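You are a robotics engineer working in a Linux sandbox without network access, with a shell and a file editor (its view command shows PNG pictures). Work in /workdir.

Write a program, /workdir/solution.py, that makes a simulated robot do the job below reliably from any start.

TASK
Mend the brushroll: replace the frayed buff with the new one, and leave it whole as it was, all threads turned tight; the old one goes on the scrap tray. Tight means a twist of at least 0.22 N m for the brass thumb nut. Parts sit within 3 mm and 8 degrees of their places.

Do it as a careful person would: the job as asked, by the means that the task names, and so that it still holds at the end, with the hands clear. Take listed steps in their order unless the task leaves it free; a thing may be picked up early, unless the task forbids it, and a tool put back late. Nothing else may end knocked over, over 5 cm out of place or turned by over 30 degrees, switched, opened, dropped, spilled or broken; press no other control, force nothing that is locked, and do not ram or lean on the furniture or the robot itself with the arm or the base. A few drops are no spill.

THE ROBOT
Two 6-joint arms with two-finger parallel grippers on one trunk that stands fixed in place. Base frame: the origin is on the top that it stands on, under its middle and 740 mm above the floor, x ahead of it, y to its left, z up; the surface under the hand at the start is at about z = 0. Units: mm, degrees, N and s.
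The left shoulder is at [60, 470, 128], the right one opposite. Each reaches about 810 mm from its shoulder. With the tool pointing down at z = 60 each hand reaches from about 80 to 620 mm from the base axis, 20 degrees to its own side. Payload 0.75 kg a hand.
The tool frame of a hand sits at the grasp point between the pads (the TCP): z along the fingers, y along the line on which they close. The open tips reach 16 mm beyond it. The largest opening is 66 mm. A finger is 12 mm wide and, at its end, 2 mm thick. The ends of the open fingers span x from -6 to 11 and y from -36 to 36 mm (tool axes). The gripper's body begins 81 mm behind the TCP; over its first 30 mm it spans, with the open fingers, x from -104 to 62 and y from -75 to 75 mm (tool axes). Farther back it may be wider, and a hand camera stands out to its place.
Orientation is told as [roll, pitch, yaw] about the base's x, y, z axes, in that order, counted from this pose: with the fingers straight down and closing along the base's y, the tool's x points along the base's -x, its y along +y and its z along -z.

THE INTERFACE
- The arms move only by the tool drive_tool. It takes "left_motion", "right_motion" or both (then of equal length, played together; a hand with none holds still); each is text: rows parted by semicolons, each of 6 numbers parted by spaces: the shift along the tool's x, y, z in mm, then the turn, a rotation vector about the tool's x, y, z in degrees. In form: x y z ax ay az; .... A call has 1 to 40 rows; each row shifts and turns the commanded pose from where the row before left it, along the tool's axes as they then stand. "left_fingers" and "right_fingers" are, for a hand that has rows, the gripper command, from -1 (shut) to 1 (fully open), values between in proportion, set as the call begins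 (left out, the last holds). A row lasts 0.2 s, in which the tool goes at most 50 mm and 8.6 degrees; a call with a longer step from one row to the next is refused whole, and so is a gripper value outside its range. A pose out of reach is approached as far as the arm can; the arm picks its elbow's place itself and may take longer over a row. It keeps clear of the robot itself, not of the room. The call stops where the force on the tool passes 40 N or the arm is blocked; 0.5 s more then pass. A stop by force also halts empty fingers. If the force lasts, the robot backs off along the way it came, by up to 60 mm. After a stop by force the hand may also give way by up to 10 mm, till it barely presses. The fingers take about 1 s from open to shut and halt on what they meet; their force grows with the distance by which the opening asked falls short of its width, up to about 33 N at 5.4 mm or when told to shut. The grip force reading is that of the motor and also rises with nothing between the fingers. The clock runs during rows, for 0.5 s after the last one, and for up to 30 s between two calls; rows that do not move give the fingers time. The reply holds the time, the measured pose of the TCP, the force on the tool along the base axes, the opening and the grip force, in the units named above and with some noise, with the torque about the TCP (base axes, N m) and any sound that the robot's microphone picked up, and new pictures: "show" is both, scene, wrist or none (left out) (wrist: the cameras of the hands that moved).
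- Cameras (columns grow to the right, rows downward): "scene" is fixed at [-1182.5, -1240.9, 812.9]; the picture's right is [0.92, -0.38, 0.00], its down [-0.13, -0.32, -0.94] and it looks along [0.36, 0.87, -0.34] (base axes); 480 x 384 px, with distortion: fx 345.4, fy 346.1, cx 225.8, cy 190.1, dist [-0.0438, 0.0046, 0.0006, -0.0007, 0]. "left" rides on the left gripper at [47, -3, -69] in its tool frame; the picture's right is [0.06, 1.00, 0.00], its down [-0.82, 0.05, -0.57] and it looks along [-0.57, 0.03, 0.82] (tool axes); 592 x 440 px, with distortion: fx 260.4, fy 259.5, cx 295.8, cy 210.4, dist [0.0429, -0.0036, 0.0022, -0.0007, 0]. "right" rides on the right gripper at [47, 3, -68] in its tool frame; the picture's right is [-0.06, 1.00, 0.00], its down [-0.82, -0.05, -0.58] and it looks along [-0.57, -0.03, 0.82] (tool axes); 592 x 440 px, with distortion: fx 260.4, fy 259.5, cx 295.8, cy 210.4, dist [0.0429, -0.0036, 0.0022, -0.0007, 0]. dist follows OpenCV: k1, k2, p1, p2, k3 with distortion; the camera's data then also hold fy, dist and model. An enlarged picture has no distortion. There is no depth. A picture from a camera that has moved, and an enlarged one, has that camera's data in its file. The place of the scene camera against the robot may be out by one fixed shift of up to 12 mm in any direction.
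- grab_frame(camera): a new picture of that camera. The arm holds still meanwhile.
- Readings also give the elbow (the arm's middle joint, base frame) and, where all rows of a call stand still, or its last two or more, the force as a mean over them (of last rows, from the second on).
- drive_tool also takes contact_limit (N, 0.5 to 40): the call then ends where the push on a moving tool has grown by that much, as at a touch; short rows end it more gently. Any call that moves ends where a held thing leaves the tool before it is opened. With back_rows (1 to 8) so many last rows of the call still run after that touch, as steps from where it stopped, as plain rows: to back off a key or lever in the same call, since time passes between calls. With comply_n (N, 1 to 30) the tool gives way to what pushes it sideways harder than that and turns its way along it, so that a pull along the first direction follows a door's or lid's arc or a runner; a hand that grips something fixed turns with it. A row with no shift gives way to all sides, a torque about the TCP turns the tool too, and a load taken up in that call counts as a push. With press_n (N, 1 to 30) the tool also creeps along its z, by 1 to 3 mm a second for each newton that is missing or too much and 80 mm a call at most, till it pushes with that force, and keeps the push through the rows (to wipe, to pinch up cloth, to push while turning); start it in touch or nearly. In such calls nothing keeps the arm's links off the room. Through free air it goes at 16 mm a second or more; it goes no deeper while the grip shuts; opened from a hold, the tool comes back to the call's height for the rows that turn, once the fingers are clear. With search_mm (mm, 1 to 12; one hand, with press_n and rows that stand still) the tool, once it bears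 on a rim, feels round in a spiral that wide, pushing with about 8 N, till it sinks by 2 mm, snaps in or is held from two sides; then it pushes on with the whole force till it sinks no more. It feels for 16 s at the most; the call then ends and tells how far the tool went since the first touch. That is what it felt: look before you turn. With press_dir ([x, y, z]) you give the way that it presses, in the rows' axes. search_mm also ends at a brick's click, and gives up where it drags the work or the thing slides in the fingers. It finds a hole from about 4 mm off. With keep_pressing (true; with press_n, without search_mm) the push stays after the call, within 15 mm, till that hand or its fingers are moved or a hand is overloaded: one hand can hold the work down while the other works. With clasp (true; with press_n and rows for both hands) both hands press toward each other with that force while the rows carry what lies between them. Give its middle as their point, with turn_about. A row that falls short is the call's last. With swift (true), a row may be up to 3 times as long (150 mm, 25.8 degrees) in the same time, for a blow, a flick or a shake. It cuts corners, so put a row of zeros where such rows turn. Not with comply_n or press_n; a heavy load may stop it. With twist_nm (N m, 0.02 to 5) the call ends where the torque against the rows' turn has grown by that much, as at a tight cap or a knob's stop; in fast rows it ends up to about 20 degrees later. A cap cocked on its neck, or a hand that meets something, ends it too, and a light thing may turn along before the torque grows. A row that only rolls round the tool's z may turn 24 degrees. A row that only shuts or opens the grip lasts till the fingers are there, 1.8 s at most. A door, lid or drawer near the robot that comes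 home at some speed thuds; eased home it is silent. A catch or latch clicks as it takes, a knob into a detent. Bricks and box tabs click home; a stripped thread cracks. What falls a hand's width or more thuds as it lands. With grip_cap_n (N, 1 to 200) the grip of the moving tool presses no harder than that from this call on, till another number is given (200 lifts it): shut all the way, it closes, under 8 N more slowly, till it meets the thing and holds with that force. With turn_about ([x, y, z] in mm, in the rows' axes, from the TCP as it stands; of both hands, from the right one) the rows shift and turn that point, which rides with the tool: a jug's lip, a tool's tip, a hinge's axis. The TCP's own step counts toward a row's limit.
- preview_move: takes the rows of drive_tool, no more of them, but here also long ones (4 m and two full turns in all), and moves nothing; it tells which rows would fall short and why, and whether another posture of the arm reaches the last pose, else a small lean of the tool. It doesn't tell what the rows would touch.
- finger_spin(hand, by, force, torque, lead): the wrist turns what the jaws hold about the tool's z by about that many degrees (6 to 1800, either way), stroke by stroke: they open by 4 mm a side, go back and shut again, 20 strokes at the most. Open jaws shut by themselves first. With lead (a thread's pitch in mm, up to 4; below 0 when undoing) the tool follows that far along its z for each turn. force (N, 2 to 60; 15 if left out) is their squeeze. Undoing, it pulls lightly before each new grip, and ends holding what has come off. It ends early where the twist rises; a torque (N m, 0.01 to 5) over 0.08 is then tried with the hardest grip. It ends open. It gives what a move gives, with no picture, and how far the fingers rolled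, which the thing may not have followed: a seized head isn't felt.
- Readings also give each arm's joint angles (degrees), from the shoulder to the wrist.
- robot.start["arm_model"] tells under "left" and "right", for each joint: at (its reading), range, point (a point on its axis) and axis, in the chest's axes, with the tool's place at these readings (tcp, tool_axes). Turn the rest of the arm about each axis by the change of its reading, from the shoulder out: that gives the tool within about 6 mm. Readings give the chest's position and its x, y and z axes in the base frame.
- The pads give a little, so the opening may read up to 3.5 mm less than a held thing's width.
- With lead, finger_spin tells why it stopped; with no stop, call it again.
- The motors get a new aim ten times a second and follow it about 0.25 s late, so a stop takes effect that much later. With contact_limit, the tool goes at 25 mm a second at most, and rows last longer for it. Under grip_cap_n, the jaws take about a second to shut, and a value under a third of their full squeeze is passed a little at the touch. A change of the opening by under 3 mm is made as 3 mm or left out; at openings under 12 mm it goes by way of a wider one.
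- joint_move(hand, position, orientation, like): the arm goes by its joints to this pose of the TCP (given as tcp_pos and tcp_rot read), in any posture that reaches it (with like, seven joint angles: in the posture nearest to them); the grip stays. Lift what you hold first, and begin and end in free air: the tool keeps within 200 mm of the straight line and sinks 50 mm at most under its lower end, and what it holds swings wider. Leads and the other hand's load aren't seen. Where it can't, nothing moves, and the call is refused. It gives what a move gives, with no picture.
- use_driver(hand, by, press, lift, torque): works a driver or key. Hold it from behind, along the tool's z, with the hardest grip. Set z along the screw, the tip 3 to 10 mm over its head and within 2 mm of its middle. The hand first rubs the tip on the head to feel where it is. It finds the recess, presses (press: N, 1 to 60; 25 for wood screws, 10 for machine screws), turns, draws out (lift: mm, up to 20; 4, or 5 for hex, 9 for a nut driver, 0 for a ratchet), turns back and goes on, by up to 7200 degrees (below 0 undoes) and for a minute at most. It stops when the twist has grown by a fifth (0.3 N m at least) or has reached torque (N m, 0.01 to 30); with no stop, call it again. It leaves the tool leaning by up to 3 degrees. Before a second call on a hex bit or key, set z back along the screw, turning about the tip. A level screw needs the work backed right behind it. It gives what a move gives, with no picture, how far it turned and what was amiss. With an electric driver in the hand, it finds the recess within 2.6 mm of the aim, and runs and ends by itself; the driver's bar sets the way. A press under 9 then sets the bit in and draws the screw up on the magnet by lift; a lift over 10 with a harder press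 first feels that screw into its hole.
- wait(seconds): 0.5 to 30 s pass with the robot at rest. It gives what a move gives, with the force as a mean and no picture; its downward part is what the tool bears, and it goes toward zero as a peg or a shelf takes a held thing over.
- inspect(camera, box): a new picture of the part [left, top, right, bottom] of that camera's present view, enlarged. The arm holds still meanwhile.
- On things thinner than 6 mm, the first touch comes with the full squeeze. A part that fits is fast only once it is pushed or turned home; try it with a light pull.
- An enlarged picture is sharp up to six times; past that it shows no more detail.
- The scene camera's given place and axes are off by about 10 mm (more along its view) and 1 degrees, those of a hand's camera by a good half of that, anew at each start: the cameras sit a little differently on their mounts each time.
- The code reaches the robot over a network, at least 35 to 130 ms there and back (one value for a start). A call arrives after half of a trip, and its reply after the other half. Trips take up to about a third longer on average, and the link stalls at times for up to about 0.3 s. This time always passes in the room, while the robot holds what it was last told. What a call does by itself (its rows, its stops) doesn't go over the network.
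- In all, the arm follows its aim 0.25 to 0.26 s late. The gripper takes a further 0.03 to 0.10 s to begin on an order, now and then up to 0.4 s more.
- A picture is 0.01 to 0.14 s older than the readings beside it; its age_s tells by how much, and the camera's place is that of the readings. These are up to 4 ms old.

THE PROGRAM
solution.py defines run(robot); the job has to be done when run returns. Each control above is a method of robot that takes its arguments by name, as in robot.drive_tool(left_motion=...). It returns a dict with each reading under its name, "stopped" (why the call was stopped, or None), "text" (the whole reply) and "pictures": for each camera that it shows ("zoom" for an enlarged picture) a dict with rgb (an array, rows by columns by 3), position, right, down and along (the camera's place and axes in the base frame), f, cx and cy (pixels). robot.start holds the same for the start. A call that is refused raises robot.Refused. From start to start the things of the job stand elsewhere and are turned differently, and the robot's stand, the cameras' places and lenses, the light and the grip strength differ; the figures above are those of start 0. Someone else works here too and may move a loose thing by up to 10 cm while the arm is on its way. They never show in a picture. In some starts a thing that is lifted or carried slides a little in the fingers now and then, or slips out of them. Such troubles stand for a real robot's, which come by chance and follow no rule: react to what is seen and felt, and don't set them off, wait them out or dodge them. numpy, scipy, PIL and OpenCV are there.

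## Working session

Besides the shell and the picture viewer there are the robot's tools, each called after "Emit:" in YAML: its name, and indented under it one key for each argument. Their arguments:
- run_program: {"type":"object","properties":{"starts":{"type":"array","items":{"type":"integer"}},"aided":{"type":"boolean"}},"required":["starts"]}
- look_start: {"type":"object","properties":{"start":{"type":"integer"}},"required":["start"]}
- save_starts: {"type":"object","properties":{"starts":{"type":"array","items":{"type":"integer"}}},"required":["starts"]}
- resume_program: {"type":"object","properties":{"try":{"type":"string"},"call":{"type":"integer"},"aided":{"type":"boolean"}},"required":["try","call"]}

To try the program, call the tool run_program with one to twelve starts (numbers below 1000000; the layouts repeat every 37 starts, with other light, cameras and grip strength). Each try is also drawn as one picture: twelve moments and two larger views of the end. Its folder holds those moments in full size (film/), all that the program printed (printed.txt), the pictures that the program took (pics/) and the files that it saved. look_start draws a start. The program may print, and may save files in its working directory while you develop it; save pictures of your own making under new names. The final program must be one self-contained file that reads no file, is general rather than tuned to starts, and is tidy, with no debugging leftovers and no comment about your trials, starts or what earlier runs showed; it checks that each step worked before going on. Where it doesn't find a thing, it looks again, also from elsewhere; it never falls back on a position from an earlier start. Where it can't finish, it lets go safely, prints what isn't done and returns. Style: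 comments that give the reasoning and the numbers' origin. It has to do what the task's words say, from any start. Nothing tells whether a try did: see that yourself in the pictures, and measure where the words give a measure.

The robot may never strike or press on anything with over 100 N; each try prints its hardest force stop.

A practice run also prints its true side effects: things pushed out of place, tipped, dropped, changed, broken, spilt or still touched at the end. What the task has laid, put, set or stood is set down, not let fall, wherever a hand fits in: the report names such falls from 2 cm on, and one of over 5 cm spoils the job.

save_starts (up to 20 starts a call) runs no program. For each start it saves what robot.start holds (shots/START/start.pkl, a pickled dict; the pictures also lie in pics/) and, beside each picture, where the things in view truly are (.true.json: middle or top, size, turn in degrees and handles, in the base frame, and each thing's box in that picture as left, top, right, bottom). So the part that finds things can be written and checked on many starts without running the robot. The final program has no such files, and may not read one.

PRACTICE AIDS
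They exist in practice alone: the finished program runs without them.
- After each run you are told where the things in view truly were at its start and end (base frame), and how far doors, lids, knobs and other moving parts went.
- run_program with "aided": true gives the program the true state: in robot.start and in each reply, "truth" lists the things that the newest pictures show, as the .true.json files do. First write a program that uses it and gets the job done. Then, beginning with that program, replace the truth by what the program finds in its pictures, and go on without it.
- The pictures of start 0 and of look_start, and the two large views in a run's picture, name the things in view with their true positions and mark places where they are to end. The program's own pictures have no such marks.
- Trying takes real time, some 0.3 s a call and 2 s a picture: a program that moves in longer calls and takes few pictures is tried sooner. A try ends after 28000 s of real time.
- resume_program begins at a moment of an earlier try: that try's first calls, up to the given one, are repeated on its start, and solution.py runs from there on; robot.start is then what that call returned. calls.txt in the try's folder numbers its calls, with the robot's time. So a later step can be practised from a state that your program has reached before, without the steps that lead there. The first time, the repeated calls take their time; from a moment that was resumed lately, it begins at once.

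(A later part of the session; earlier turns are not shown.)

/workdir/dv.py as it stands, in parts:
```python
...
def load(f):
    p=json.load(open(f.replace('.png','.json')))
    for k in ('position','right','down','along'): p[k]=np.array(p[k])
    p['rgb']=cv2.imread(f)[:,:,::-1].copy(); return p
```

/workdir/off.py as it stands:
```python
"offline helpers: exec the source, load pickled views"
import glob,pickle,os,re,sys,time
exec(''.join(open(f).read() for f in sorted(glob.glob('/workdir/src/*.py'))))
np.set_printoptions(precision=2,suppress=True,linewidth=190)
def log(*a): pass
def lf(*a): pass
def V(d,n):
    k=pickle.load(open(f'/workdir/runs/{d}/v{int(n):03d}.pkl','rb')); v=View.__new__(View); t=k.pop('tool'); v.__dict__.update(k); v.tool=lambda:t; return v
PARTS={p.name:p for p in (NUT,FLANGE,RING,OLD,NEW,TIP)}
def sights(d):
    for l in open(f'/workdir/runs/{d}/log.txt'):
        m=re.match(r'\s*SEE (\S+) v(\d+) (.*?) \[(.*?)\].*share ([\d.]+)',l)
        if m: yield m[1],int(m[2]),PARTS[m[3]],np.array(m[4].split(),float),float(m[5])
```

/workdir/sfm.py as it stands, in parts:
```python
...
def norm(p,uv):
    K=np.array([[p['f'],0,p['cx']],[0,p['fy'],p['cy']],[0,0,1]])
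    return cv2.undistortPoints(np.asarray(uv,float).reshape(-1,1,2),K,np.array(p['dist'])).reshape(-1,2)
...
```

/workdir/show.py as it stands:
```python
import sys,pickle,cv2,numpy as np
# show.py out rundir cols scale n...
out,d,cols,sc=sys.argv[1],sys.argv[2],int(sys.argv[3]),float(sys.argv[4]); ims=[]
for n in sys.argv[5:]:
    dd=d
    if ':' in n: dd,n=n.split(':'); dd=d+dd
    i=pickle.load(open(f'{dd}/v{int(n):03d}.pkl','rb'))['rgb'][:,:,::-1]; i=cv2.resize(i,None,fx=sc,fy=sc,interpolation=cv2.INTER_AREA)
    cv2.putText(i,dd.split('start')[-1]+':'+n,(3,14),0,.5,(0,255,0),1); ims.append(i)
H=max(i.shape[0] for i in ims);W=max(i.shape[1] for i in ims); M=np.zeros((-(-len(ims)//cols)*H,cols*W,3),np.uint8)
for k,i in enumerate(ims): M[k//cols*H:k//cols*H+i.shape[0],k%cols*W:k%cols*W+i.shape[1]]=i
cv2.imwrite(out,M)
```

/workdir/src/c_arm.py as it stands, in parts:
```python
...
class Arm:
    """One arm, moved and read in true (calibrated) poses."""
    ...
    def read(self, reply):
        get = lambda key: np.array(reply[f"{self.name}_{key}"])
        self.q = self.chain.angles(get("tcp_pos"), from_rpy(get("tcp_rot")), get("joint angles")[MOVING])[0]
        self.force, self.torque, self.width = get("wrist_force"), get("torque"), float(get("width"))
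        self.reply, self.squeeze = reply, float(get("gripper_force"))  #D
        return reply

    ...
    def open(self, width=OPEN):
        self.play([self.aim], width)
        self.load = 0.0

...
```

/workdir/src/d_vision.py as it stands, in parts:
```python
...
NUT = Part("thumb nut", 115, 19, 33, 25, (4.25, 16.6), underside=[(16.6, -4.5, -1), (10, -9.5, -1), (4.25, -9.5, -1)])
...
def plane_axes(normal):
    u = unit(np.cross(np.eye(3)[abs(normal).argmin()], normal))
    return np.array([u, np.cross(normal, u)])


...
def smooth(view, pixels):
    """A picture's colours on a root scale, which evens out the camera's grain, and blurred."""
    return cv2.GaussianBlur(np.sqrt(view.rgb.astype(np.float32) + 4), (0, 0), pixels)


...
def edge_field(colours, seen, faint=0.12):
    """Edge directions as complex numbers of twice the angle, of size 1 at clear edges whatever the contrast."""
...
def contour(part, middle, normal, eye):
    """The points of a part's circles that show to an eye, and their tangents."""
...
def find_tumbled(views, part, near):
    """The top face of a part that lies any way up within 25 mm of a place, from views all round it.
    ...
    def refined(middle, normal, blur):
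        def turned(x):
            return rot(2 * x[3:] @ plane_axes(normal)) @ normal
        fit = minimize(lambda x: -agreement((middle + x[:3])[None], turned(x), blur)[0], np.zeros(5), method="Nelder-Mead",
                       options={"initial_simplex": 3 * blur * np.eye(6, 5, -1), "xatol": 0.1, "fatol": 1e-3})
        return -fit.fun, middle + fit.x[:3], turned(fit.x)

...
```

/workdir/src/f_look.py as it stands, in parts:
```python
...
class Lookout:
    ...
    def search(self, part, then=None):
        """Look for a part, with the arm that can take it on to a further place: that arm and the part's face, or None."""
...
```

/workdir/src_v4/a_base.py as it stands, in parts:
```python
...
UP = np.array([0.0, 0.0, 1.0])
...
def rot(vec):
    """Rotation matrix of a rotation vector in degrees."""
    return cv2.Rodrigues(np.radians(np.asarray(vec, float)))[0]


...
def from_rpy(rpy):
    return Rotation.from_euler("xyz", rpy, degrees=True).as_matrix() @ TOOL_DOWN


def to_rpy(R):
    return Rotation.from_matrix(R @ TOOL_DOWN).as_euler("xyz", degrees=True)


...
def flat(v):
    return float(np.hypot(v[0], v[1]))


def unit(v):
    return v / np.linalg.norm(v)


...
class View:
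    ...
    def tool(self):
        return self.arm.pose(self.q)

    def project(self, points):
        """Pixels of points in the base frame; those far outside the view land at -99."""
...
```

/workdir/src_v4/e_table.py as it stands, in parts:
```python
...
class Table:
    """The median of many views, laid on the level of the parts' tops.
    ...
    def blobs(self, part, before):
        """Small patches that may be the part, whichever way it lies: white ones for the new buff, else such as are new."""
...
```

View /workdir/m1.png

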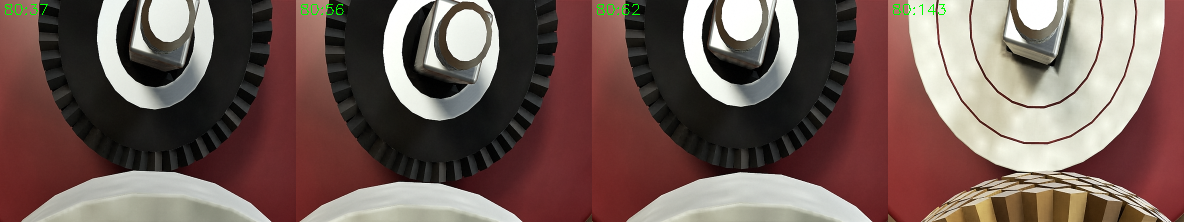

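```bash
cd /workdir && cat > t14.py <<'E'
exec(open('off.py').read())
class R: pass
rows=[]
for f in glob.glob('shots/*/start.pkl')+glob.glob('runs/03[39]_*/replies.pkl'):
    r=R(); r.start=pickle.load(open(f,'rb'))
    for n in ('left','right'):
        a=Arm(r,n); v=a.lens; m=a.mount
        ax=np.degrees(np.arctan2(m[1][0,2],m[1][2,2])); top=ax+np.degrees(np.arctan(v.centre[1]/v.f[1]))
        rows.append([*m[0],ax,v.f[0],v.centre[1],*v.rgb.shape[:2],top])
        if 'start80' in f or 'start77' in f: print(f,np.array(rows[-1]))
rows=np.array(rows); print(rows.min(0),rows.mean(0),rows.max(0),sep='\n')
E
python t14.py; grep -m1 calib runs/039_start80/log.txt;  grep -m1 stand runs/039_start80/log.txt; grep -m3 "^stand" runs/039_start80/log.txt; python show.py m1.png runs/039_start87 3 0.7 93 94 95 96 97 98
```

```text
runs/039_start80/replies.pkl [ 47.54  -2.77 -68.49 -35.05 260.4  210.4  440.   592.     3.98]
runs/039_start80/replies.pkl [ 48.07   3.51 -69.63 -35.14 260.4  210.4  440.   592.     3.9 ]
runs/039_start77/replies.pkl [ 47.5   -2.76 -68.59 -35.13 260.4  210.4  440.   592.     3.9 ]
runs/039_start77/replies.pkl [ 48.2    3.65 -69.89 -35.1  260.4  210.4  440.   592.     3.93]
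[ 47.11  -2.97 -70.15 -35.16 260.4  210.4  440.   592.     3.87]
[ 47.91   0.51 -69.08 -35.05 260.4  210.4  440.   592.     3.98]
[ 48.89   4.   -67.22 -34.93 260.4  210.4  440.   592.     4.1 ]
calib 0.14806482867720352 2568 [  1.45   0.42  -0.39  -3.96  -1.77  -1.61 -11.49  -0.54   5.36  -0.16  -0.75   0.12] [ 0.73  0.35 -0.57 -2.12 -1.3   0.57  4.45 -3.1   2.68 -0.97 -0.37  0.12]
      TRUE brushroll stand [296.0, 63.0, 65.0] -71.0 0
stand [300.  62.   0.] tray [ 226. -288.    0.]
stand [300.  62.   0.] tray [ 226. -286.    0.]
stand [300.  62.   0.] tray [ 226. -284.    0.]
```

View /workdir/m1.png

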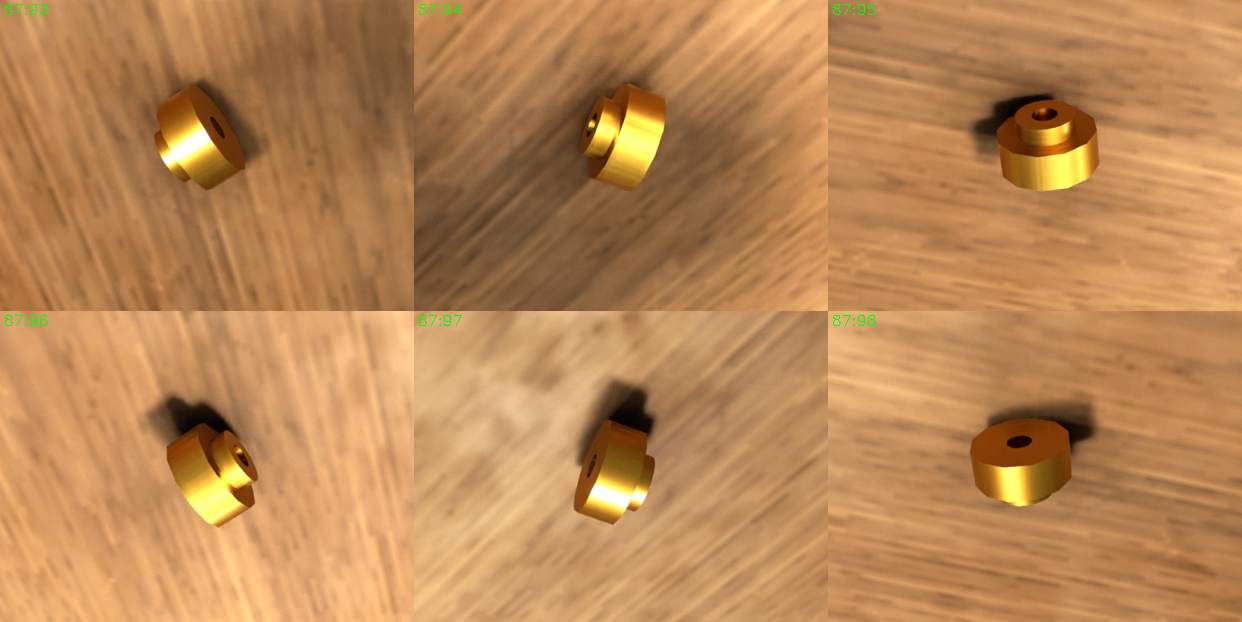

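```bash
cd /workdir && cat > t15.py <<'E'
exec(open('off.py').read().replace("exec(''.join(open(f).read() for","exec(''.join(open(f).read().replace('    share -= 1.3','    print(share); share -= 1.3') for"))
ims=[]
for n,c in ((93,[252,-255,19.]),(85,[138,-266,19.])):
    vs=[V('039_start87',m) for m in range(n,n+6)]
    f=find_tumbled(vs,NUT,np.array(c)); print(f.centre,f.normal,f.share)
    row=[]
    for v in vs:
        im=cv2.resize(v.rgb,None,fx=1,fy=1); mid=f.centre-f.normal*9.5
        for u in v.project(contour(NUT,mid,f.normal,v.p)[0]): cv2.circle(im,tuple(u.round().astype(int).tolist()),1,(0,255,255),-1)
        u=v.project(mid).astype(int); row.append(cv2.getRectSubPix(im,(220,220),tuple(u.tolist())))
    ims.append(np.hstack(row))
cv2.imwrite('m1.png',np.vstack(ims)[...,::-1])
E
python t15.py; for s in 78 82; do ./mh 039_start$s "does not go on the stud" 16 8 "stroke\|TEXT.*stopped" 1| cut -c1-140; done
```

```text
0.5080377256816089
[ 256.11 -251.26   17.64] [ 0.93  0.36 -0.02] 0.48023558142081846
0.7185125292549095
[ 138.85 -268.2     1.55] [ 0.01 -0.   -1.  ] 0.7185125292549095
 SEE tip v128 spindle's tip [193.4 -91.5 130] n [-0. 0. 1.] share 1.00 score 0.96 y0 side 0
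 SEE hand v129 thumb nut [-0.6 0.5 2.1] n [-0.01 -0. -1. ] share 0.99 score 0.82 y1 side 24.9
 TRUE brass thumb nut [196 -89 151] -67 0
 TRUE brass thumb nut [196 -89 149] -67 0
 TRUE brass thumb nut [188 -88 154] -67 1
 TRUE brass thumb nut [192 -91 142] -67 0
 TRUE brass thumb nut [188 -90 152] -67 1
 TRUE brass thumb nut [194 -90 141] -67 0
 TRUE brass thumb nut [187 -89 158] -67 1
 TRUE brass thumb nut [193 -90 141] -67 1
 settled 2 [-0.06 0.27 -0.39]
 TRUE brass thumb nut [193 -90 138] -67 1
 glide c589 t=1059 r [193.8 -92.3 150] [-0.2 -0.5 70.5] F [0.2 -0.4 2.2] Tz 0.02 w 32.3 22.8 
 TRUE brass thumb nut [193 -90 138] -67 0
 glide c590 t=1060 r [193.9 -92.4 149.8] [-0.2 -0.5 70.5] F [-0.7 -0.6 9] Tz 0 w 32.3 23.1 
nut on short 8.7 c590 t=1060 r [193.9 -92.4 149.8] [-0.2 -0.5 70.5] F [-0.7 -0.6 9] Tz 0 w 32.3 23.1 
MISHAP the thumb nut does not go on the stud
 SEE hand v130 thumb nut [-1 0.4 2] n [-0.01 -0. -1. ] share 1.00 score 0.85 y1 side 24
 TRUE brass thumb nut [193 -90 140] -67 0
 glide c592 t=1061 r [193.9 -92 151.8] [-0.2 -0.3 70.5] F [-0.2 -0.9 -2.8] Tz 0.01 w 32.3 22.5 
 TRUE brass thumb nut [194 -89 144] -67 0
 glide c593 t=1062 r [194 -91.2 155.3] [-0.2 -0.3 70.5] F [-0.5 -0.7 -1.4] Tz 0.04 w 32.3 22.8 
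 TRUE brass thumb nut [193 -89 144] -67 0
 glide c594 t=1063 r [193.9 -91.6 155.3] [-0.2 -0.2 70.5] F [-0.2 0 -3] Tz 0 w 32.3 22.3 
 TRUE brass thumb nut [194 -89 145] -67 0
 SEE hand v055 thumb nut [-0.3 0.3 1.9] n [-0.01 -0.01 -1. ] share 0.98 score 0.80 y1 side -6.4
 TRUE brass thumb nut [261 58 149] 11 1
 TRUE brass thumb nut [260 58 146] 11 1
 TRUE brass thumb nut [256 56 160] 11 2
 TRUE brass thumb nut [260 61 139] 11 1
 TRUE brass thumb nut [254 58 156] 11 1
 TRUE brass thumb nut [261 62 142] 11 1
 settled 1 [0.3 0.23 0.24]
 TRUE brass thumb nut [261 62 140] 11 1
 glide c421 t=620 l [265.1 61.8 151.2] [-0.4 -0.8 -63.3] F [-0.2 -1.6 0.8] Tz -0.05 w 32.4 25.1 
 TRUE brass thumb nut [261 61 138] 11 1
 glide c422 t=622 l [264.9 61.5 149.5] [-0.4 -0.8 -63.3] F [0.1 -0.3 5.6] Tz -0.03 w 32.4 25.4 
 TRUE tan bristle ring [261 61 94] -11 0
 TRUE clamping flange [261 61 109] -10 0
 glide c423 t=622 l [264.9 61.5 149.5] [-0.4 -0.8 -63.3] F [-0.1 0.4 10.4] Tz -0.02 w 32.4 25 
nut on short 8.5 c423 t=622 l [264.9 61.5 149.5] [-0.4 -0.8 -63.3] F [-0.1 0.4 10.4] Tz -0.02 w 32.4 25 
MISHAP the thumb nut does not go on the stud
 SEE hand v056 thumb nut [-0.2 0.3 1.4] n [-0.01 -0.01 -1. ] share 0.99 score 0.83 y1 side -8.3
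 TRUE clamping flange [261 61 109] -11 0
 TRUE brass thumb nut [262 62 141] 11 0
 glide c425 t=624 l [265.4 62.3 151.8] [-0.2 -0.6 -63.3] F [-0.7 2.3 -2.9] Tz 0 w 32.4 25 
 TRUE brass thumb nut [262 62 144] 11 0
 glide c426 t=625 l [265.5 62.1 155.5] [-0.2 -0.5 -63.3] F [-0.8 2.4 -3.3] Tz 0.01 w 32.4 25.5 
 TRUE brass thumb nut [281 23 166] 11 0
 SEE tip v057 spindle's tip [265.2 61 130] n [-0. -0. 1.] share 1.00 score 0.97 y0 side -10.8
```

View /workdir/m1.png

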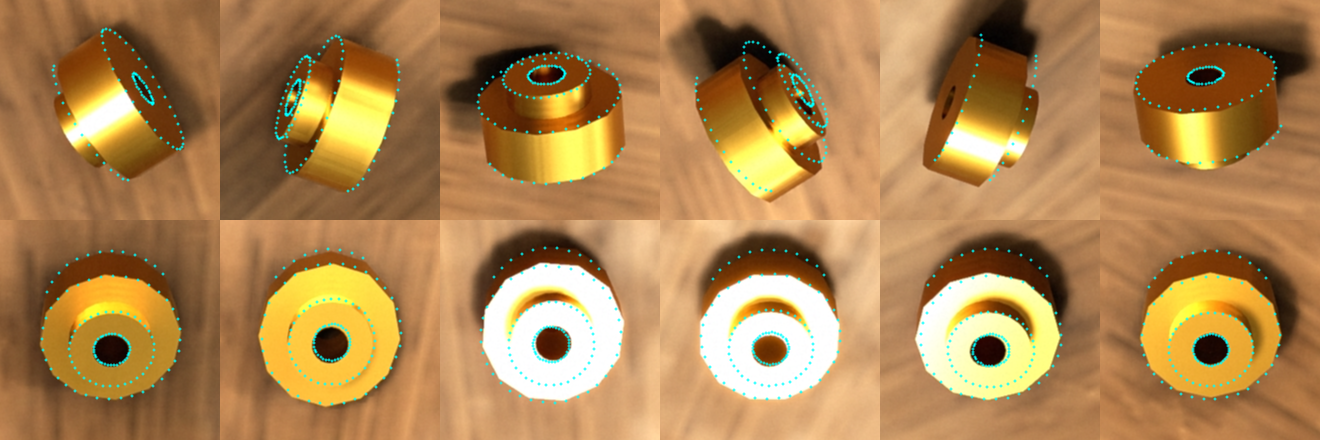

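```bash
cd /workdir && cat > t16.py <<'E'
exec(open('off.py').read())
sets=[]
for n,c,nm in ((93,[256.1,-251.3,17.6],[0.93,0.36,-0.02]),(85,[138.85,-268.2,1.55],[0.01,0,-1.])):
    vs=[V('039_start87',m) for m in range(n,n+6)]; nm=unit(np.array(nm)); mid=np.array(c)-9.5*nm; F=[]
    for v in vs:
        e=edge_field(smooth(v,.8),np.ones(v.rgb.shape[:2])); F.append(cv2.GaussianBlur(np.dstack([e.real,e.imag]).astype(np.float32),(0,0),0.4*v.f[0]/np.linalg.norm(mid-v.p)))
    sets.append((vs,F,mid,nm))
def sc(vs,F,mid,nm):
    t=c=0
    for v,f in zip(vs,F):
        P,T=contour(NUT,mid,nm,v.p); uv=v.project(P); a=-np.exp(2j*np.angle((v.project(P+T)-uv)@[1j,1]))
        g=cv2.remap(f,uv[None].astype(np.float32),None,cv2.INTER_LINEAR)[0]; t+=g[:,0]@a.real+g[:,1]@a.imag; c+=len(P)
    return t/c
for lev in (-4.5,-3.5,-2.5,-1.5):
  for rc in (8.3,8.9,9.5):
    NUT.circles=[(4.25,9.5,1),(16.6,9.5,1),(16.6,lev,-1),(rc,-9.5,-1),(4.25,-9.5,-1)]
    print(lev,rc,[round(-minimize(lambda x:-sc(vs,F,mid+x[:3],rot(2*x[3:]@plane_axes(nm))@nm),np.zeros(5),method='Nelder-Mead',options=dict(initial_simplex=np.eye(6,5,-1),xatol=.1,fatol=1e-3)).fun,3) for vs,F,mid,nm in sets])
E
python t16.py; ./mh 039_start77 "is not between" 32 6 "stroke\|TEXT.*stopped\|TRUE tan\|TRUE clamp\|TRUE fray\|TRUE buff" 1| cut -c1-140
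```

```text
-4.5 8.3 [np.float64(0.454), np.float64(0.598)]
-4.5 8.9 [np.float64(0.464), np.float64(0.641)]
-4.5 9.5 [np.float64(0.467), np.float64(0.675)]
-3.5 8.3 [np.float64(0.462), np.float64(0.6)]
-3.5 8.9 [np.float64(0.475), np.float64(0.642)]
-3.5 9.5 [np.float64(0.482), np.float64(0.68)]
-2.5 8.3 [np.float64(0.403), np.float64(0.588)]
-2.5 8.9 [np.float64(0.417), np.float64(0.629)]
-2.5 9.5 [np.float64(0.424), np.float64(0.67)]
-1.5 8.3 [np.float64(0.348), np.float64(0.565)]
-1.5 8.9 [np.float64(0.361), np.float64(0.604)]
-1.5 9.5 [np.float64(0.367), np.float64(0.646)]
 TRUE brass thumb nut [171 -43 126] 105 0
 TRUE brass thumb nut [171 -43 125] 166 0
run down c453 t=725 r [172.1 -42.3 135.3] [0.9 0.3 -75.2] F [-0.6 2.5 0] Tz 0.06 w 33.4 18.9 
 TRUE brass thumb nut [171 -43 124] -63 0
STOPPED c457 t=740 r [169.1 -40.7 135.4] [0.9 -0.4 -20.1] F [-0.8 -0.3 -0.2] Tz -0.19 w 32.6 18.9 stopped in row 27 (right hand): the torque
 TRUE brass thumb nut [171 -43 124] -64 0
burst c459 t=742 r [168.9 -40.5 135.4] [1 -0.4 -23.8] F [-0.1 2.2 0.5] Tz 0.47 w 32.3 32.5 
 TRUE brass thumb nut [171 -43 124] -69 0
burst c462 t=744 r [169.9 -40.7 135.3] [1.1 -0.3 -30.3] F [1.1 2.1 1.4] Tz 0.29 w 32.3 33.3 
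burst c465 t=747 r [168.8 -39.6 135.3] [1.3 0 -36.2] F [0.2 4.4 -0.8] Tz 0.04 w 32.5 33 
 TRUE brushroll stand [172 -44 65] -71 0
 TRUE brass thumb nut [172 -44 124] -70 0
burst c468 t=751 r [168.9 -38.6 135.4] [1.5 0.2 -42.2] F [0.2 5.1 0.5] Tz 0.23 w 31.8 32.6 
 TRUE brushroll stand [173 -44 65] -72 0
 TRUE brass thumb nut [173 -44 124] -71 0
burst c471 t=755 r [169.4 -38.1 135.2] [1.6 0.5 -47.9] F [2.3 5.7 0.2] Tz 0.17 w 31.4 32.5 
 TRUE brushroll stand [174 -45 65] -72 0
 TRUE brass thumb nut [174 -45 124] -72 0
 TRUE brushroll stand [175 -46 65] -74 0
 TRUE brass thumb nut [175 -46 124] -73 0
burst c474 t=758 r [170.7 -37.8 135.5] [1.6 0.7 -54.7] F [2.7 4.8 -0.8] Tz 0.12 w 30.7 32.9 
 TRUE brass thumb nut [175 -46 124] -74 0
 TRUE brushroll stand [177 -48 65] -76 0
 TRUE brass thumb nut [177 -48 124] -75 0
burst c477 t=762 r [172.8 -38.3 135.3] [1.7 0.6 -60.6] F [3.3 3.4 0.1] Tz 0.23 w 30.6 32.2 
 TRUE brushroll stand [176 -48 65] -76 0
 TRUE brass thumb nut [176 -49 125] -75 0
burst c480 t=766 r [173.1 -37.3 136] [1.8 1 -66.8] F [2.8 7.8 0.6] Tz 0.08 w 29 33.1 
 TRUE brushroll stand [177 -48 65] -76 0
 TRUE brass thumb nut [177 -48 124] -75 0
 glide c484 t=771 r [174.9 -34.9 150.1] [1.9 1.9 -66.4] F [0.4 -0.4 -2] Tz -0.04 w 59.5 0.1 
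 glide c485 t=772 r [175.2 -36.1 160.8] [2 1.9 -66.5] F [0.4 0.6 -2.2] Tz 0.04 w 59.5 0.2 
MISHAP the thumb nut is not between the fingers
 SEE sight v053 thumb nut [177.2 -46.4 134] n [-0.01 -0. 1. ] share 0.88 score 0.80 y1 side -17.5
 settled 1 [ 0.99 -0.45 0.41]
 glide c495 t=788 r [178.6 -47.2 148.2] [0.1 0.2 74.6] F [0.5 1.3 1.7] Tz 0.04 w 65.6 0.1 
 glide c496 t=789 r [178.8 -46.6 143.3] [0.1 0.1 74.5] F [0.7 0.3 2.6] Tz -0.02 w 65.6 0 
 glide c497 t=790 r [177.8 -46.7 137.5] [0.1 0.1 74.5] F [0.5 1 1.7] Tz 0.04 w 65.6 0.2 
gripped thumb nut c498 t=792 r [177.6 -46.6 134.9] [-0 0.2 74.5] F [1.3 3 3.8] Tz 0.04 w 33.3 22.2 
```

```bash
cd /workdir && cat >> t16.py <<'E'
E
sed -i '/^for lev in/,$d' t16.py && cat >> t16.py <<'E'
for vs,F,mid,nm in sets:
    for v,f in zip(vs,F):
        s=unit(mid-v.p); r=unit(np.cross(s,UP)); u=np.cross(r,s)
        b=max((sc([v],[f],mid+a*r+c*u,nm),a,c) for a in np.arange(-4,4.1,.33) for c in np.arange(-4,4.1,.33))
        print(np.array(b),v.tool()[0],to_rpy(v.tool()[1]))
E
python t16.py; python - <<'E'
import pickle
f=open('/workdir/runs/039_start87/replies.pkl','rb'); k=-1
while k<306:
    r=pickle.load(f); k+=1
    if k>=292: print(k,r['clock'],r.get('right_tcp_pos'),r.get('right_tcp_rot'),[p.get('age_s') for p in r.get('pictures',{}).values()],[ (t['centre'],t['yaw'],t['tilt']) for t in r.get('truth',[]) if 'nut' in t['name']])
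E
```

```text
[ 0.56 -0.37 -0.04] [ 270.48 -158.02  216.48] [  -0.84    0.41 -102.49]
[0.49 0.29 0.29] [ 167.63 -187.28  217.49] [  0.13   0.79 -43.15]
[ 0.65 -0.04 -0.04] [ 140.86 -294.26  218.91] [ 1.12  0.12 17.58]
[0.52 0.29 2.6 ] [ 219.76 -370.15  213.04] [ 1.2  -0.85 77.6 ]
[0.42 1.94 1.94] [ 324.02 -337.89  213.04] [  0.12  -1.6  137.65]
[0.73 0.62 0.29] [ 350.91 -231.58  215.48] [  -1.04   -0.5  -163.01]
[ 0.71 -0.04  0.29] [ 128.58 -164.19  218.19] [ -0.22   0.44 -86.21]
[0.77 0.29 0.62] [ 124.98 -230.37  219.06] [  0.06   0.79 -78.78]
[ 0.73 -0.7  -0.37] [ 134.28 -323.49  219.11] [ 0.46 -1.18 89.89]
[0.71 0.29 0.29] [ 174.25 -355.93  218.02] [ -0.14  -1.33 116.29]
[ 0.74  0.95 -0.04] [ 234.3  -312.06  215.98] [ -0.33  -1.21 158.75]
[ 0.75 -0.04 -0.37] [ 220.67 -205.88  216.4 ] [  -0.74   -0.22 -141.93]Traceback (most recent call last):
  File "<stdin>", line 5, in <module>
KeyError: 'clock'
```

```bash
cd /workdir && cat > t17.py <<'E'
exec(open('off.py').read())
def sc(v,f,part,mids,nm):
    mid=mids.mean(0); P,T=contour(part,mid,nm,v.p)
    if not len(P): return np.zeros(len(mids)),0
    uv=v.project(P); a=-np.exp(2j*np.angle((v.project(P+T)-uv)@[1j,1]))
    g=cv2.remap(f,(uv+(v.project(mids)-v.project(mid))[:,None]).astype(np.float32),None,cv2.INTER_LINEAR); return g[...,0]@a.real+g[...,1]@a.imag,len(P)
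st=np.arange(-2,2.1,.5); G=np.stack(np.meshgrid(st,st,[0]),-1).reshape(-1,3)
for d in sys.argv[1:]:
    L=[l for l in open(f'runs/{d}/log.txt') if 'SEE' in l]; S=list(sights(d)); seen=[]
    for k,(tag,n,part,c,share) in enumerate(S):
        if tag=='aslant' and share>0.2 and sum(flat(c-o)<10 for o in seen)<2:
            seen.append(c); nm=unit(np.array(re.search(r' n \[(.*?)\]',L[k])[1].split(),float)); mid=c-nm*part.height/2
            nxt=S[k+1][1] if k+1<len(S) else n+6; t=cnt=0
            for m in range(n,min(n+6,nxt)):
                v=V(d,m)
                if v.dist.any(): continue
                e=edge_field(smooth(v,.8),np.ones(v.rgb.shape[:2])); f=cv2.GaussianBlur(np.dstack([e.real,e.imag]).astype(np.float32),(0,0),0.2*v.f[0]/np.linalg.norm(mid-v.p))
                s,c_=sc(v,f,part,mid+G,nm); t+=s.max(); cnt+=c_
            print(d,n,part.name,c,share,'%.2f'%(t/cnt))
E
python t17.py 039_start12 039_start14 039_start29 039_start87 039_start78 039_start79
```

```text
039_start12 37 new buff [ 364.3 -550.6   27.8] 0.23 0.27
039_start12 63 new buff [296.6 496.7  30.1] 0.3 0.35
039_start12 79 new buff [408.2 522.9  24.4] 0.24 0.27
039_start12 95 new buff [159.6 283.2  28.8] 0.79 0.86
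039_start12 119 new buff [159.3 283.9  28.6] 0.81 0.86
039_start12 151 tan ring [130.6 -52.5  12.9] 0.25 0.34
039_start14 37 new buff [ 345.  -564.1   27.1] 0.24 0.26
039_start14 63 new buff [308.5 481.4  28.3] 0.34 0.35
039_start14 71 new buff [419.9 505.   22.3] 0.26 0.27
039_start14 79 new buff [309. 482.  29.] 0.34 0.35
039_start14 103 new buff [338.3 357.2  43.4] 0.74 0.75
039_start14 127 new buff [338.7 356.8  43.4] 0.69 0.67
039_start29 37 new buff [ 317.2 -471.1   31.8] 0.22 0.25
039_start29 103 new buff [410.5 600.5  21.3] 0.26 0.21
039_start29 118 new buff [298.8 578.9  28.8] 0.35 0.35
039_start29 174 new buff [350.9 739.8  26.8] 0.74 0.10
039_start29 198 new buff [354.3 757.4  27.6] 0.73 0.10
039_start29 206 new buff [347.9 740.1  27.8] 0.76 0.11
039_start29 230 new buff [354.7 757.2  27.1] 0.73 0.10
039_start87 85 thumb nut [ 138.9 -268.2    1.6] 0.72 0.32
039_start87 93 thumb nut [ 256.1 -251.3   17.6] 0.48 0.15
039_start87 104 thumb nut [ 256.3 -251.2   17.5] 0.48 0.14
039_start87 241 thumb nut [397.1 589.   32.5] 0.34 0.35
039_start87 248 thumb nut [285.1 560.4  38.3] 0.29 0.30
039_start87 438 thumb nut [397.5 588.6  32.8] 0.32 0.14
039_start87 445 thumb nut [282.4 559.8  37. ] 0.29 0.12
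039_start78 77 new buff [ 282.6 -223.3   12.8] 0.24 0.26
```

```bash
cd /workdir && ./lg 039_start29 "TEXT\|stroke\|SEE sight" | grep -m1 -B3 -A22 "^turn up" | cut -c1-130; python - <<'E'
import pickle
for d in ('039_start29','039_start78','039_start87'):
    f=open(f'/workdir/runs/{d}/replies.pkl','rb'); k=-1; last=None; hist=[]
    while True:
        try: r=pickle.load(f)
        except EOFError: break
        k+=1
        if 'right_tcp_pos' in r: hist.append((k,r['right_tcp_pos'],r['right_tcp_rot'],r['right_elbow']))
        for t in r.get('truth',[]):
            if t['name']=='gift box leaflet' and t['centre']!=last:
                if last: print(d,k,t['centre'],*hist[-2:],sep='\n    ')
                last=t['centre']
E
```

```text
calib 0.16731121995021628 2347 [ 1.52 0.33 -0.22 -1.82 -1.32 -0.64 -9.19 4.86 2.15 -0.01 -0.05 -0.08] [-1.32 -0.24 -0.03 1.15 2.74
stand [268. -20. 0.] tray [ 224. -216. 0.]
 SEE aslant v198 new buff [354.3 757.4 27.6] n [0.22 0.98 0. ] share 0.73 score 0.00 y0 side 0.0
turn up 355.266883704699 [352.39 748.64 37.63] [ 0. 0. 77.57] 40 -49.95932589597547
 settled 3 [ 1.29 0.28 -2.04]
 glide c436 t=1151 l [354.3 749.6 59.8] [0.0 0.3 77.7] F [-0.8 0.1 2.5] Tz -0.01 w 65.8 0.0 
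 glide c437 t=1152 l [354.0 747.2 53.3] [-0.2 0.3 77.6] F [0.0 -0.9 2.2] Tz -0.04 w 66.1 0.0 
 glide c438 t=1153 l [354.6 746.0 49.4] [-0.2 0.3 77.4] F [-1.2 -3.8 6.3] Tz -0.17 w 65.8 0.0 
 glide c439 t=1154 l [355.1 745.0 46.3] [-0.4 0.2 76.9] F [-3.0 -6.4 10.8] Tz -0.26 w 65.8 0.0 
 TRUE buff [345.0, 752.0, 27.0] -10.0 90
 TRUE buff [341.0, 752.0, 27.0] -10.0 90
 glide c441 t=1156 l [356.2 744.3 54.8] [-0.2 0.6 76.9] F [0.1 0.2 -1.6] Tz 0.0 w 59.6 0.0 
 TRUE buff [340.0, 752.0, 27.0] -10.0 90
 glide c442 t=1157 l [356.7 744.9 68.3] [-0.4 0.4 76.8] F [0.0 -0.5 -1.8] Tz 0.01 w 59.6 0.1 
MISHAP the fingers met something beside the new buff
 SEE aslant v206 new buff [347.9 740.1 27.8] n [-0.2 -0.98 0. ] share 0.76 score 0.00 y0 side 0.0
turn up 354.9946740418347 [349.66 748.96 37.72] [ 0. 0. 78.71] -40 49.76477615308829
 settled 0 [ 0.7 0.06 -1.4 ]
 glide c464 t=1212 l [349.7 748.6 60.6] [0.1 0.3 78.9] F [1.3 1.3 1.3] Tz -0.03 w 65.8 0.0 
 glide c465 t=1213 l [350.5 748.2 57.1] [-0.0 0.3 78.8] F [-0.1 -1.7 4.3] Tz -0.1 w 65.8 0.0 
 glide c466 t=1214 l [352.5 747.1 52.1] [-0.5 -0.1 78.2] F [-1.3 -2.9 8.2] Tz -0.21 w 65.5 0.1 
 glide c468 t=1216 l [353.2 747.6 62.3] [-0.2 0.1 78.1] F [-0.1 -0.7 -2.4] Tz 0.02 w 60.5 0.0 
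 glide c469 t=1217 l [353.4 747.5 76.6] [-0.3 -0.2 78.1] F [-0.8 -0.5 -1.8] Tz -0.04 w 60.5 0.1 
MISHAP the fingers met something beside the new buff
 SEE aslant v214 new buff [347.6 740.3 27.0] n [-0.19 -0.98 0. ] share 0.72 score 0.00 y0 side 0.0
turn up 358.5617300286479 [349.32 749.17 36.98] [ 0. 0. 78.82] -40 49.901266695079755
039_start29
    89
    [542.0, -287.0, 133.0]
    (87, [408.3, -511.4, 213.6], [-0.8, 1.9, 146.4], [104.0, -475.1, 431.1])
    (89, [439.9, -132.7, 189.3], [-5.5, -2.0, 90.9], [200.0, -342.1, 367.9])
039_start29
    91
    [536.0, -296.0, 133.0]
    (89, [439.9, -132.7, 189.3], [-5.5, -2.0, 90.9], [200.0, -342.1, 367.9])
    (91, [430.8, -144.5, 189.1], [-6.1, -2.7, 93.5], [186.8, -355.8, 382.0])
039_start29
    93
    [535.0, -300.0, 133.0]
    (91, [430.8, -144.5, 189.1], [-6.1, -2.7, 93.5], [186.8, -355.8, 382.0])
    (93, [385.2, -53.9, 217.4], [2.6, -0.3, -61.3], [203.3, -283.1, 322.9])
039_start29
    105
    [559.0, -283.0, 133.0]
    (103, [403.5, -115.5, 218.1], [1.8, -1.5, -36.6], [191.1, -332.1, 367.1])
    (105, [472.7, -115.1, 166.9], [-0.7, 2.7, 179.8], [240.0, -313.1, 319.1])
039_start29
    107
    [579.0, -293.0, 133.0]
    (105, [472.7, -115.1, 166.9], [-0.7, 2.7, 179.8], [240.0, -313.1, 319.1])
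    (107, [481.1, -133.0, 155.3], [-1.7, 0.0, 90.3], [243.0, -321.0, 322.2])
039_start29
    109
    [580.0, -293.0, 133.0]
    (107, [481.1, -133.0, 155.3], [-1.7, 0.0, 90.3], [243.0, -321.0, 322.2])
    (109, [378.9, -46.3, 218.0], [2.2, -1.5, -34.9], [202.0, -277.1, 318.0])
039_start29
    227
    [584.0, -298.0, 133.0]
    (225, [425.4, -371.9, 172.4], [-3.2, 0.2, 93.4], [130.1, -450.9, 425.0])
    (227, [428.5, -400.0, 170.6], [-2.6, 0.6, 93.6], [130.2, -456.0, 425.0])
039_start29
    259
    [589.0, -301.0, 133.0]
    (258, [240.5, -374.6, 283.5], [0.4, -3.0, 0.2], [-26.0, -518.0, 418.0])
    (259, [429.3, -439.9, 172.3], [2.7, -0.9, -83.6], [126.1, -463.9, 426.9])
039_start78
    311
    [577.0, -309.0, 133.0]
    (309, [291.9, -57.3, 215.5], [0.2, 0.2, -141.7], [146.1, -316.9, 379.1])
    (311, [445.6, -285.9, 164.4], [0.1, -0.5, 95.8], [178.0, -414.0, 404.9])
039_start78
    313
    [576.0, -309.0, 133.0]
    (311, [445.6, -285.9, 164.4], [0.1, -0.5, 95.8], [178.0, -414.0, 404.9])
    (313, [448.5, -315.1, 158.8], [0.9, -0.2, 95.3], [176.1, -423.9, 407.0])
039_start78
    315
    [577.0, -310.0, 133.0]
    (313, [448.5, -315.1, 158.8], [0.9, -0.2, 95.3], [176.1, -423.9, 407.0])
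    (315, [399.5, -213.6, 214.0], [-0.5, 0.4, -60.1], [162.1, -393.9, 406.0])
039_start87
    741
    [571.0, -323.0, 133.0]
    (739, [427.0, -402.7, 146.4], [0.0, -0.6, 96.4], [142.0, -456.1, 422.1])
    (741, [400.5, -310.0, 200.8], [0.1, 0.4, -69.0], [130.2, -438.0, 424.1])
```

```bash
cd /workdir && python - <<'E'
import pickle,glob
for n in range(125,172):
    k=pickle.load(open(f'/workdir/runs/039_start29/v{n:03d}.pkl','rb'))
    if k['dist'].any() and k['p'][1]>560: print(n,k['p'].round())
f=open(f'/workdir/runs/039_start29/replies.pkl','rb'); S={}; k=-1
while True:
    try: r=pickle.load(f)
    except EOFError: break
    k+=1
    for t in r.get('truth',[]): S[t['name']]=t
    if k in (437,438,439,465,466): print(r['left_wrist_force'],r['left_torque'])
for n,t in S.items():
    if t['centre'][1]>380: print(n,t['centre'],t.get('size'),t.get('yaw'),t.get('foot_top_z'))
E
```

```text
144 [203. 654. 315.]
145 [114. 723. 313.]
146 [294. 734. 311.]
147 [289. 634. 314.]
148 [243. 599. 320.]
[0.0, -0.9, 2.2] [0.06, -0.08, -0.04]
[-1.2, -3.8, 6.3] [0.14, -0.28, -0.17]
[-3.0, -6.4, 10.8] [0.48, -0.52, -0.26]
[-0.1, -1.7, 4.3] [0.08, -0.16, -0.1]
[-1.3, -2.9, 8.2] [0.3, -0.41, -0.21]
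buff [345.0, 752.0, 27.0] [53.0, 53.0, 18.0] -6.0 [-8.0, 61.0]
moose cut-out [213.0, 419.0, 41.0] [59.0, 6.0, 69.0] -92.0 [6.0, 75.0]
forest cut-out [384.0, 436.0, 58.0] [108.0, 6.0, 104.0] -92.0 [6.0, 110.0]
fir cut-out [300.0, 469.0, 59.0] [50.0, 6.0, 106.0] -92.0 [6.0, 112.0]
slotted scene base [275.0, 639.0, 15.0] [190.0, 140.0, 30.0] -92.0 [0.0, 30.0]
flameless candle [404.0, 605.0, 23.0] [38.0, 38.0, 46.0] -92.0 [0.0, 46.0]
forest scene leaflet [559.0, 631.0, 133.0] [420.0, 193.0, 265.0] -92.0 [0.0, 265.0]
```

```bash
cd /workdir && python show.py m1.png runs/039_start29 2 1 146 147 144 197
```

```text
(no output)
```

View /workdir/m1.png

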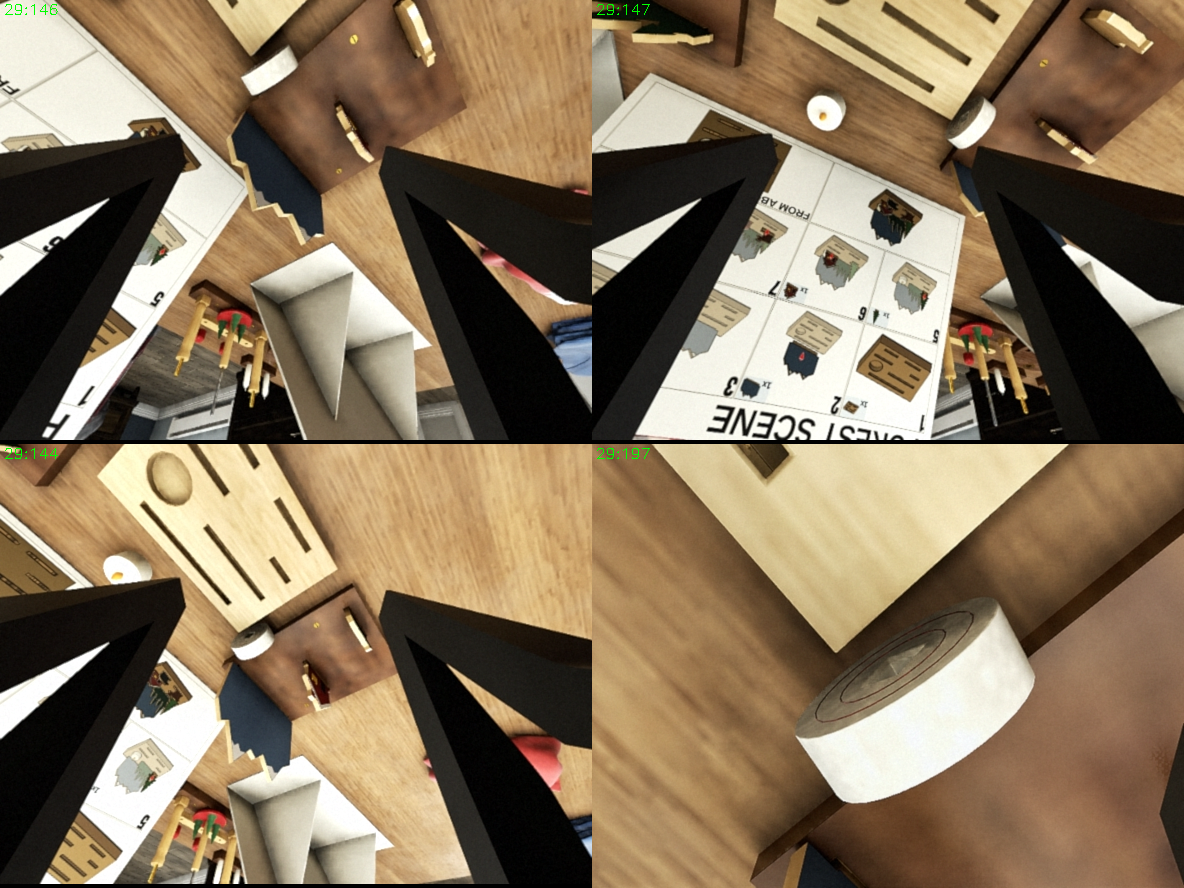

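```bash
cd /workdir && cat > t18.py <<'E'
exec(open('off.py').read())
def vec(s): return np.array(s.replace(',',' ').split(),float)
out=[]
for f in sorted(glob.glob('runs/03[0139]_*/log.txt')+glob.glob('runs/04*_*/log.txt')):
    tip=hand=nut=stand=None; E=[]
    for l in open(f):
        b=re.findall(r'\[(.*?)\]',l)
        if 'TRUE brushroll stand' in l: stand=vec(b[0])
        if 'TRUE brass' in l: nut=vec(b[0])
        if 'SEE tip' in l: tip=vec(b[0]); E=[]
        if 'SEE hand' in l: hand=vec(b[0]); E=[]
        if 'glide' in l and tip is not None and hand is not None and nut is not None:
            p,R=vec(b[0]),from_rpy(vec(b[1])); est=p+R@(hand+[0,0,9.5])-tip; E.append(np.r_[((nut-stand-est)*[1,1,0])@R,est@R]); side=l.split()[3]
        if l.startswith('nut on') and E:
            e=np.mean(E,0); out.append(e[:2]); print(f[5:17],side,l.split()[3],'bias',e[:2],'read',E[0][3:5],'true',e[:2]+E[0][3:5])
print(np.mean(out,0),np.std(out,0))
E
python t18.py
```

```text
033_start1/l r 3.1 bias [-0.75  0.14] read [ 0.05 -0.04] true [-0.7  0.1]
033_start10/ l 3.0 bias [-0.33  0.05] read [0.78 0.1 ] true [0.45 0.14]
033_start13/ r 1.8 bias [-0.12  0.43] read [ 0.39 -0.29] true [0.27 0.14]
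033_start15/ l 3.2 bias [-0.65  0.52] read [ 0.71 -0.74] true [ 0.06 -0.21]
033_start16/ r 3.4 bias [-0.14 -0.42] read [-0.36 -0.17] true [-0.5  -0.59]
033_start16/ r 3.6 bias [-0.35 -0.16] read [-0.33 -0.56] true [-0.67 -0.71]
033_start17/ r 2.5 bias [-0.28 -0.05] read [ 0.2  -0.42] true [-0.08 -0.47]
033_start18/ l 2.8 bias [-0.34 -0.23] read [0.7  0.05] true [ 0.36 -0.18]
033_start19/ l 2.7 bias [0.   0.15] read [0.52 0.23] true [0.52 0.37]
033_start19/ l 2.7 bias [-0.07 -0.17] read [-0.17  0.38] true [-0.24  0.21]
033_start3/l r 2.8 bias [-0.67  0.01] read [-0.3  -0.21] true [-0.97 -0.2 ]
033_start5/l l 2.8 bias [-0.22 -0.34] read [-0.57  0.38] true [-0.79  0.04]
033_start7/l r 9.5 bias [-0.68  0.5 ] read [-0.27 -0.02] true [-0.94  0.49]
033_start7/l r 3.3 bias [-0.19  0.52] read [0.67 0.6 ] true [0.48 1.12]
039_start12/ l 2.3 bias [-0.06 -0.66] read [0.15 0.  ] true [ 0.09 -0.66]
039_start14/ r 2.6 bias [-0.9   0.23] read [ 0.24 -0.28] true [-0.66 -0.05]
039_start75/ r 2.9 bias [-0.86 -0.06] read [-0.52  0.36] true [-1.37  0.3 ]
039_start77/ r 3.0 bias [-0.63  0.48] read [ 0.21 -0.35] true [-0.42  0.13]
039_start77/ r 2.7 bias [-0.15  0.13] read [0.1  0.46] true [-0.05  0.6 ]
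039_start78/ r 8.7 bias [-0.89  0.58] read [-0.15 -0.21] true [-1.05  0.37]
039_start78/ r 9.4 bias [-1.15  0.01] read [-0.48 -1.61] true [-1.64 -1.6 ]
039_start78/ r 2.4 bias [-0.53  0.18] read [0.05 0.46] true [-0.48  0.64]
039_start79/ l 2.8 bias [-0.41 -0.03] read [-0.32 -0.09] true [-0.73 -0.12]
039_start81/ r 3.5 bias [-0.1   0.55] read [-0.92  0.61] true [-1.03  1.16]
039_start82/ l 8.5 bias [-0.55 -0.58] read [-0.06  0.42] true [-0.61 -0.16]
039_start82/ l 5.3 bias [-0.67 -0.17] read [-0.33 -0.42] true [-1.  -0.6]
039_start84/ l 3.1 bias [-0.3  -0.02] read [-0.27  0.63] true [-0.57  0.61]
[-0.44  0.06] [0.31 0.34]
```

```bash
cd /workdir && grep -H "^outlines" runs/039_start{12,77,78,79,80,82}/log.txt | sed 's/  */ /g; s/\. / /g' | cut -c6-230 | tail -8; cat > t19.py <<'E'
exec(open('off.py').read())
ims=[]
for d,ns,part in (('039_start87',range(23,26),NUT),('039_start87',range(99,102),NUT),('039_start87',range(66,82),NUT)):
    B=Table([V(d,n) for n in range(1,17)])
    T=Table([V(d,n) for n in ns],.65*part.width)
    im=np.clip(np.exp(T.colour)*[150,115,80],0,255).astype(np.uint8); im[~T.seen]=0
    im[T.paper]=im[T.paper]//2+np.array([0,0,60],np.uint8)
    for k,p in enumerate(T.blobs(part,B)):
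        u=(int((p[1]+700)/2),int((p[0]+100)/2)); cv2.circle(im,u,13,(255,0,0),1); cv2.putText(im,str(k),(u[0]+12,u[1]),0,.5,(0,255,0),1)
    ims.append(im)
cv2.imwrite('m1.png',np.vstack(ims)[...,::-1])
E
python t19.py
```

```text
039_start12/log.txt:outlines [ 366 -536 18.] [ 228 -204 18.] blobs [ 354 -514 33.8] [ 196 -230 33.8] [ 258 -230 33.8] [ 226 -270 33.8] [ 228 -190 33.8]
039_start12/log.txt:outlines [ 366 -536 18.] [288 496 18.] [236 496 18.] [424 538 18.] [ 246 -230 18.] [478 374 18.] blobs [400 514 33.8] [ 354 -512 33.8] [462 362 33.8] [170 280 33.8] [ 206 -240 33.8] [ 256 -230 33.8] [328 4
039_start12/log.txt:outlines [108 -48 18.] [150 184 18.] [226 38 18.] [ 224 -228 18.] [310 156 18.] blobs [144 172 34.45] [ 332 -486 34.45] [310 162 34.45] [104 328 34.45] [244 86 34.45] [150 370 34.45] [176 14 34.45] [114 -6
039_start78/log.txt:outlines [ 204 -122 18.] blobs [ 448 -300 33.8] [ 200 -100 33.8] [ 210 -152 33.8] [ 334 -116 33.8] [ 270 -202 33.8] [388 418 33.8] [ 434 -252 33.8] [300 18 33.8]
039_start78/log.txt:outlines [ 374 -202 12.] [ 180 -254 12.] [196 -98 12.] [ 370 -100 12.] [ -96 -208 12.] [ 382 -462 12.] [ 334 -136 12.] blobs [ 178 -252 26.65] [ 372 -206 26.65] [ 202 -146 26.65] [ -58 -302 26.65] [ 248 -5
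039_start80/log.txt:outlines [264 -78 12.] [162 138 12.] [378 94 12.] [ 228 -284 12.] [308 60 12.] blobs [254 -78 26.65] [162 138 26.65] [ 382 -414 26.65] [ -46 -130 26.65] [-84 -92 26.65] [376 98 26.65] [356 342 26.65] [ 264
```

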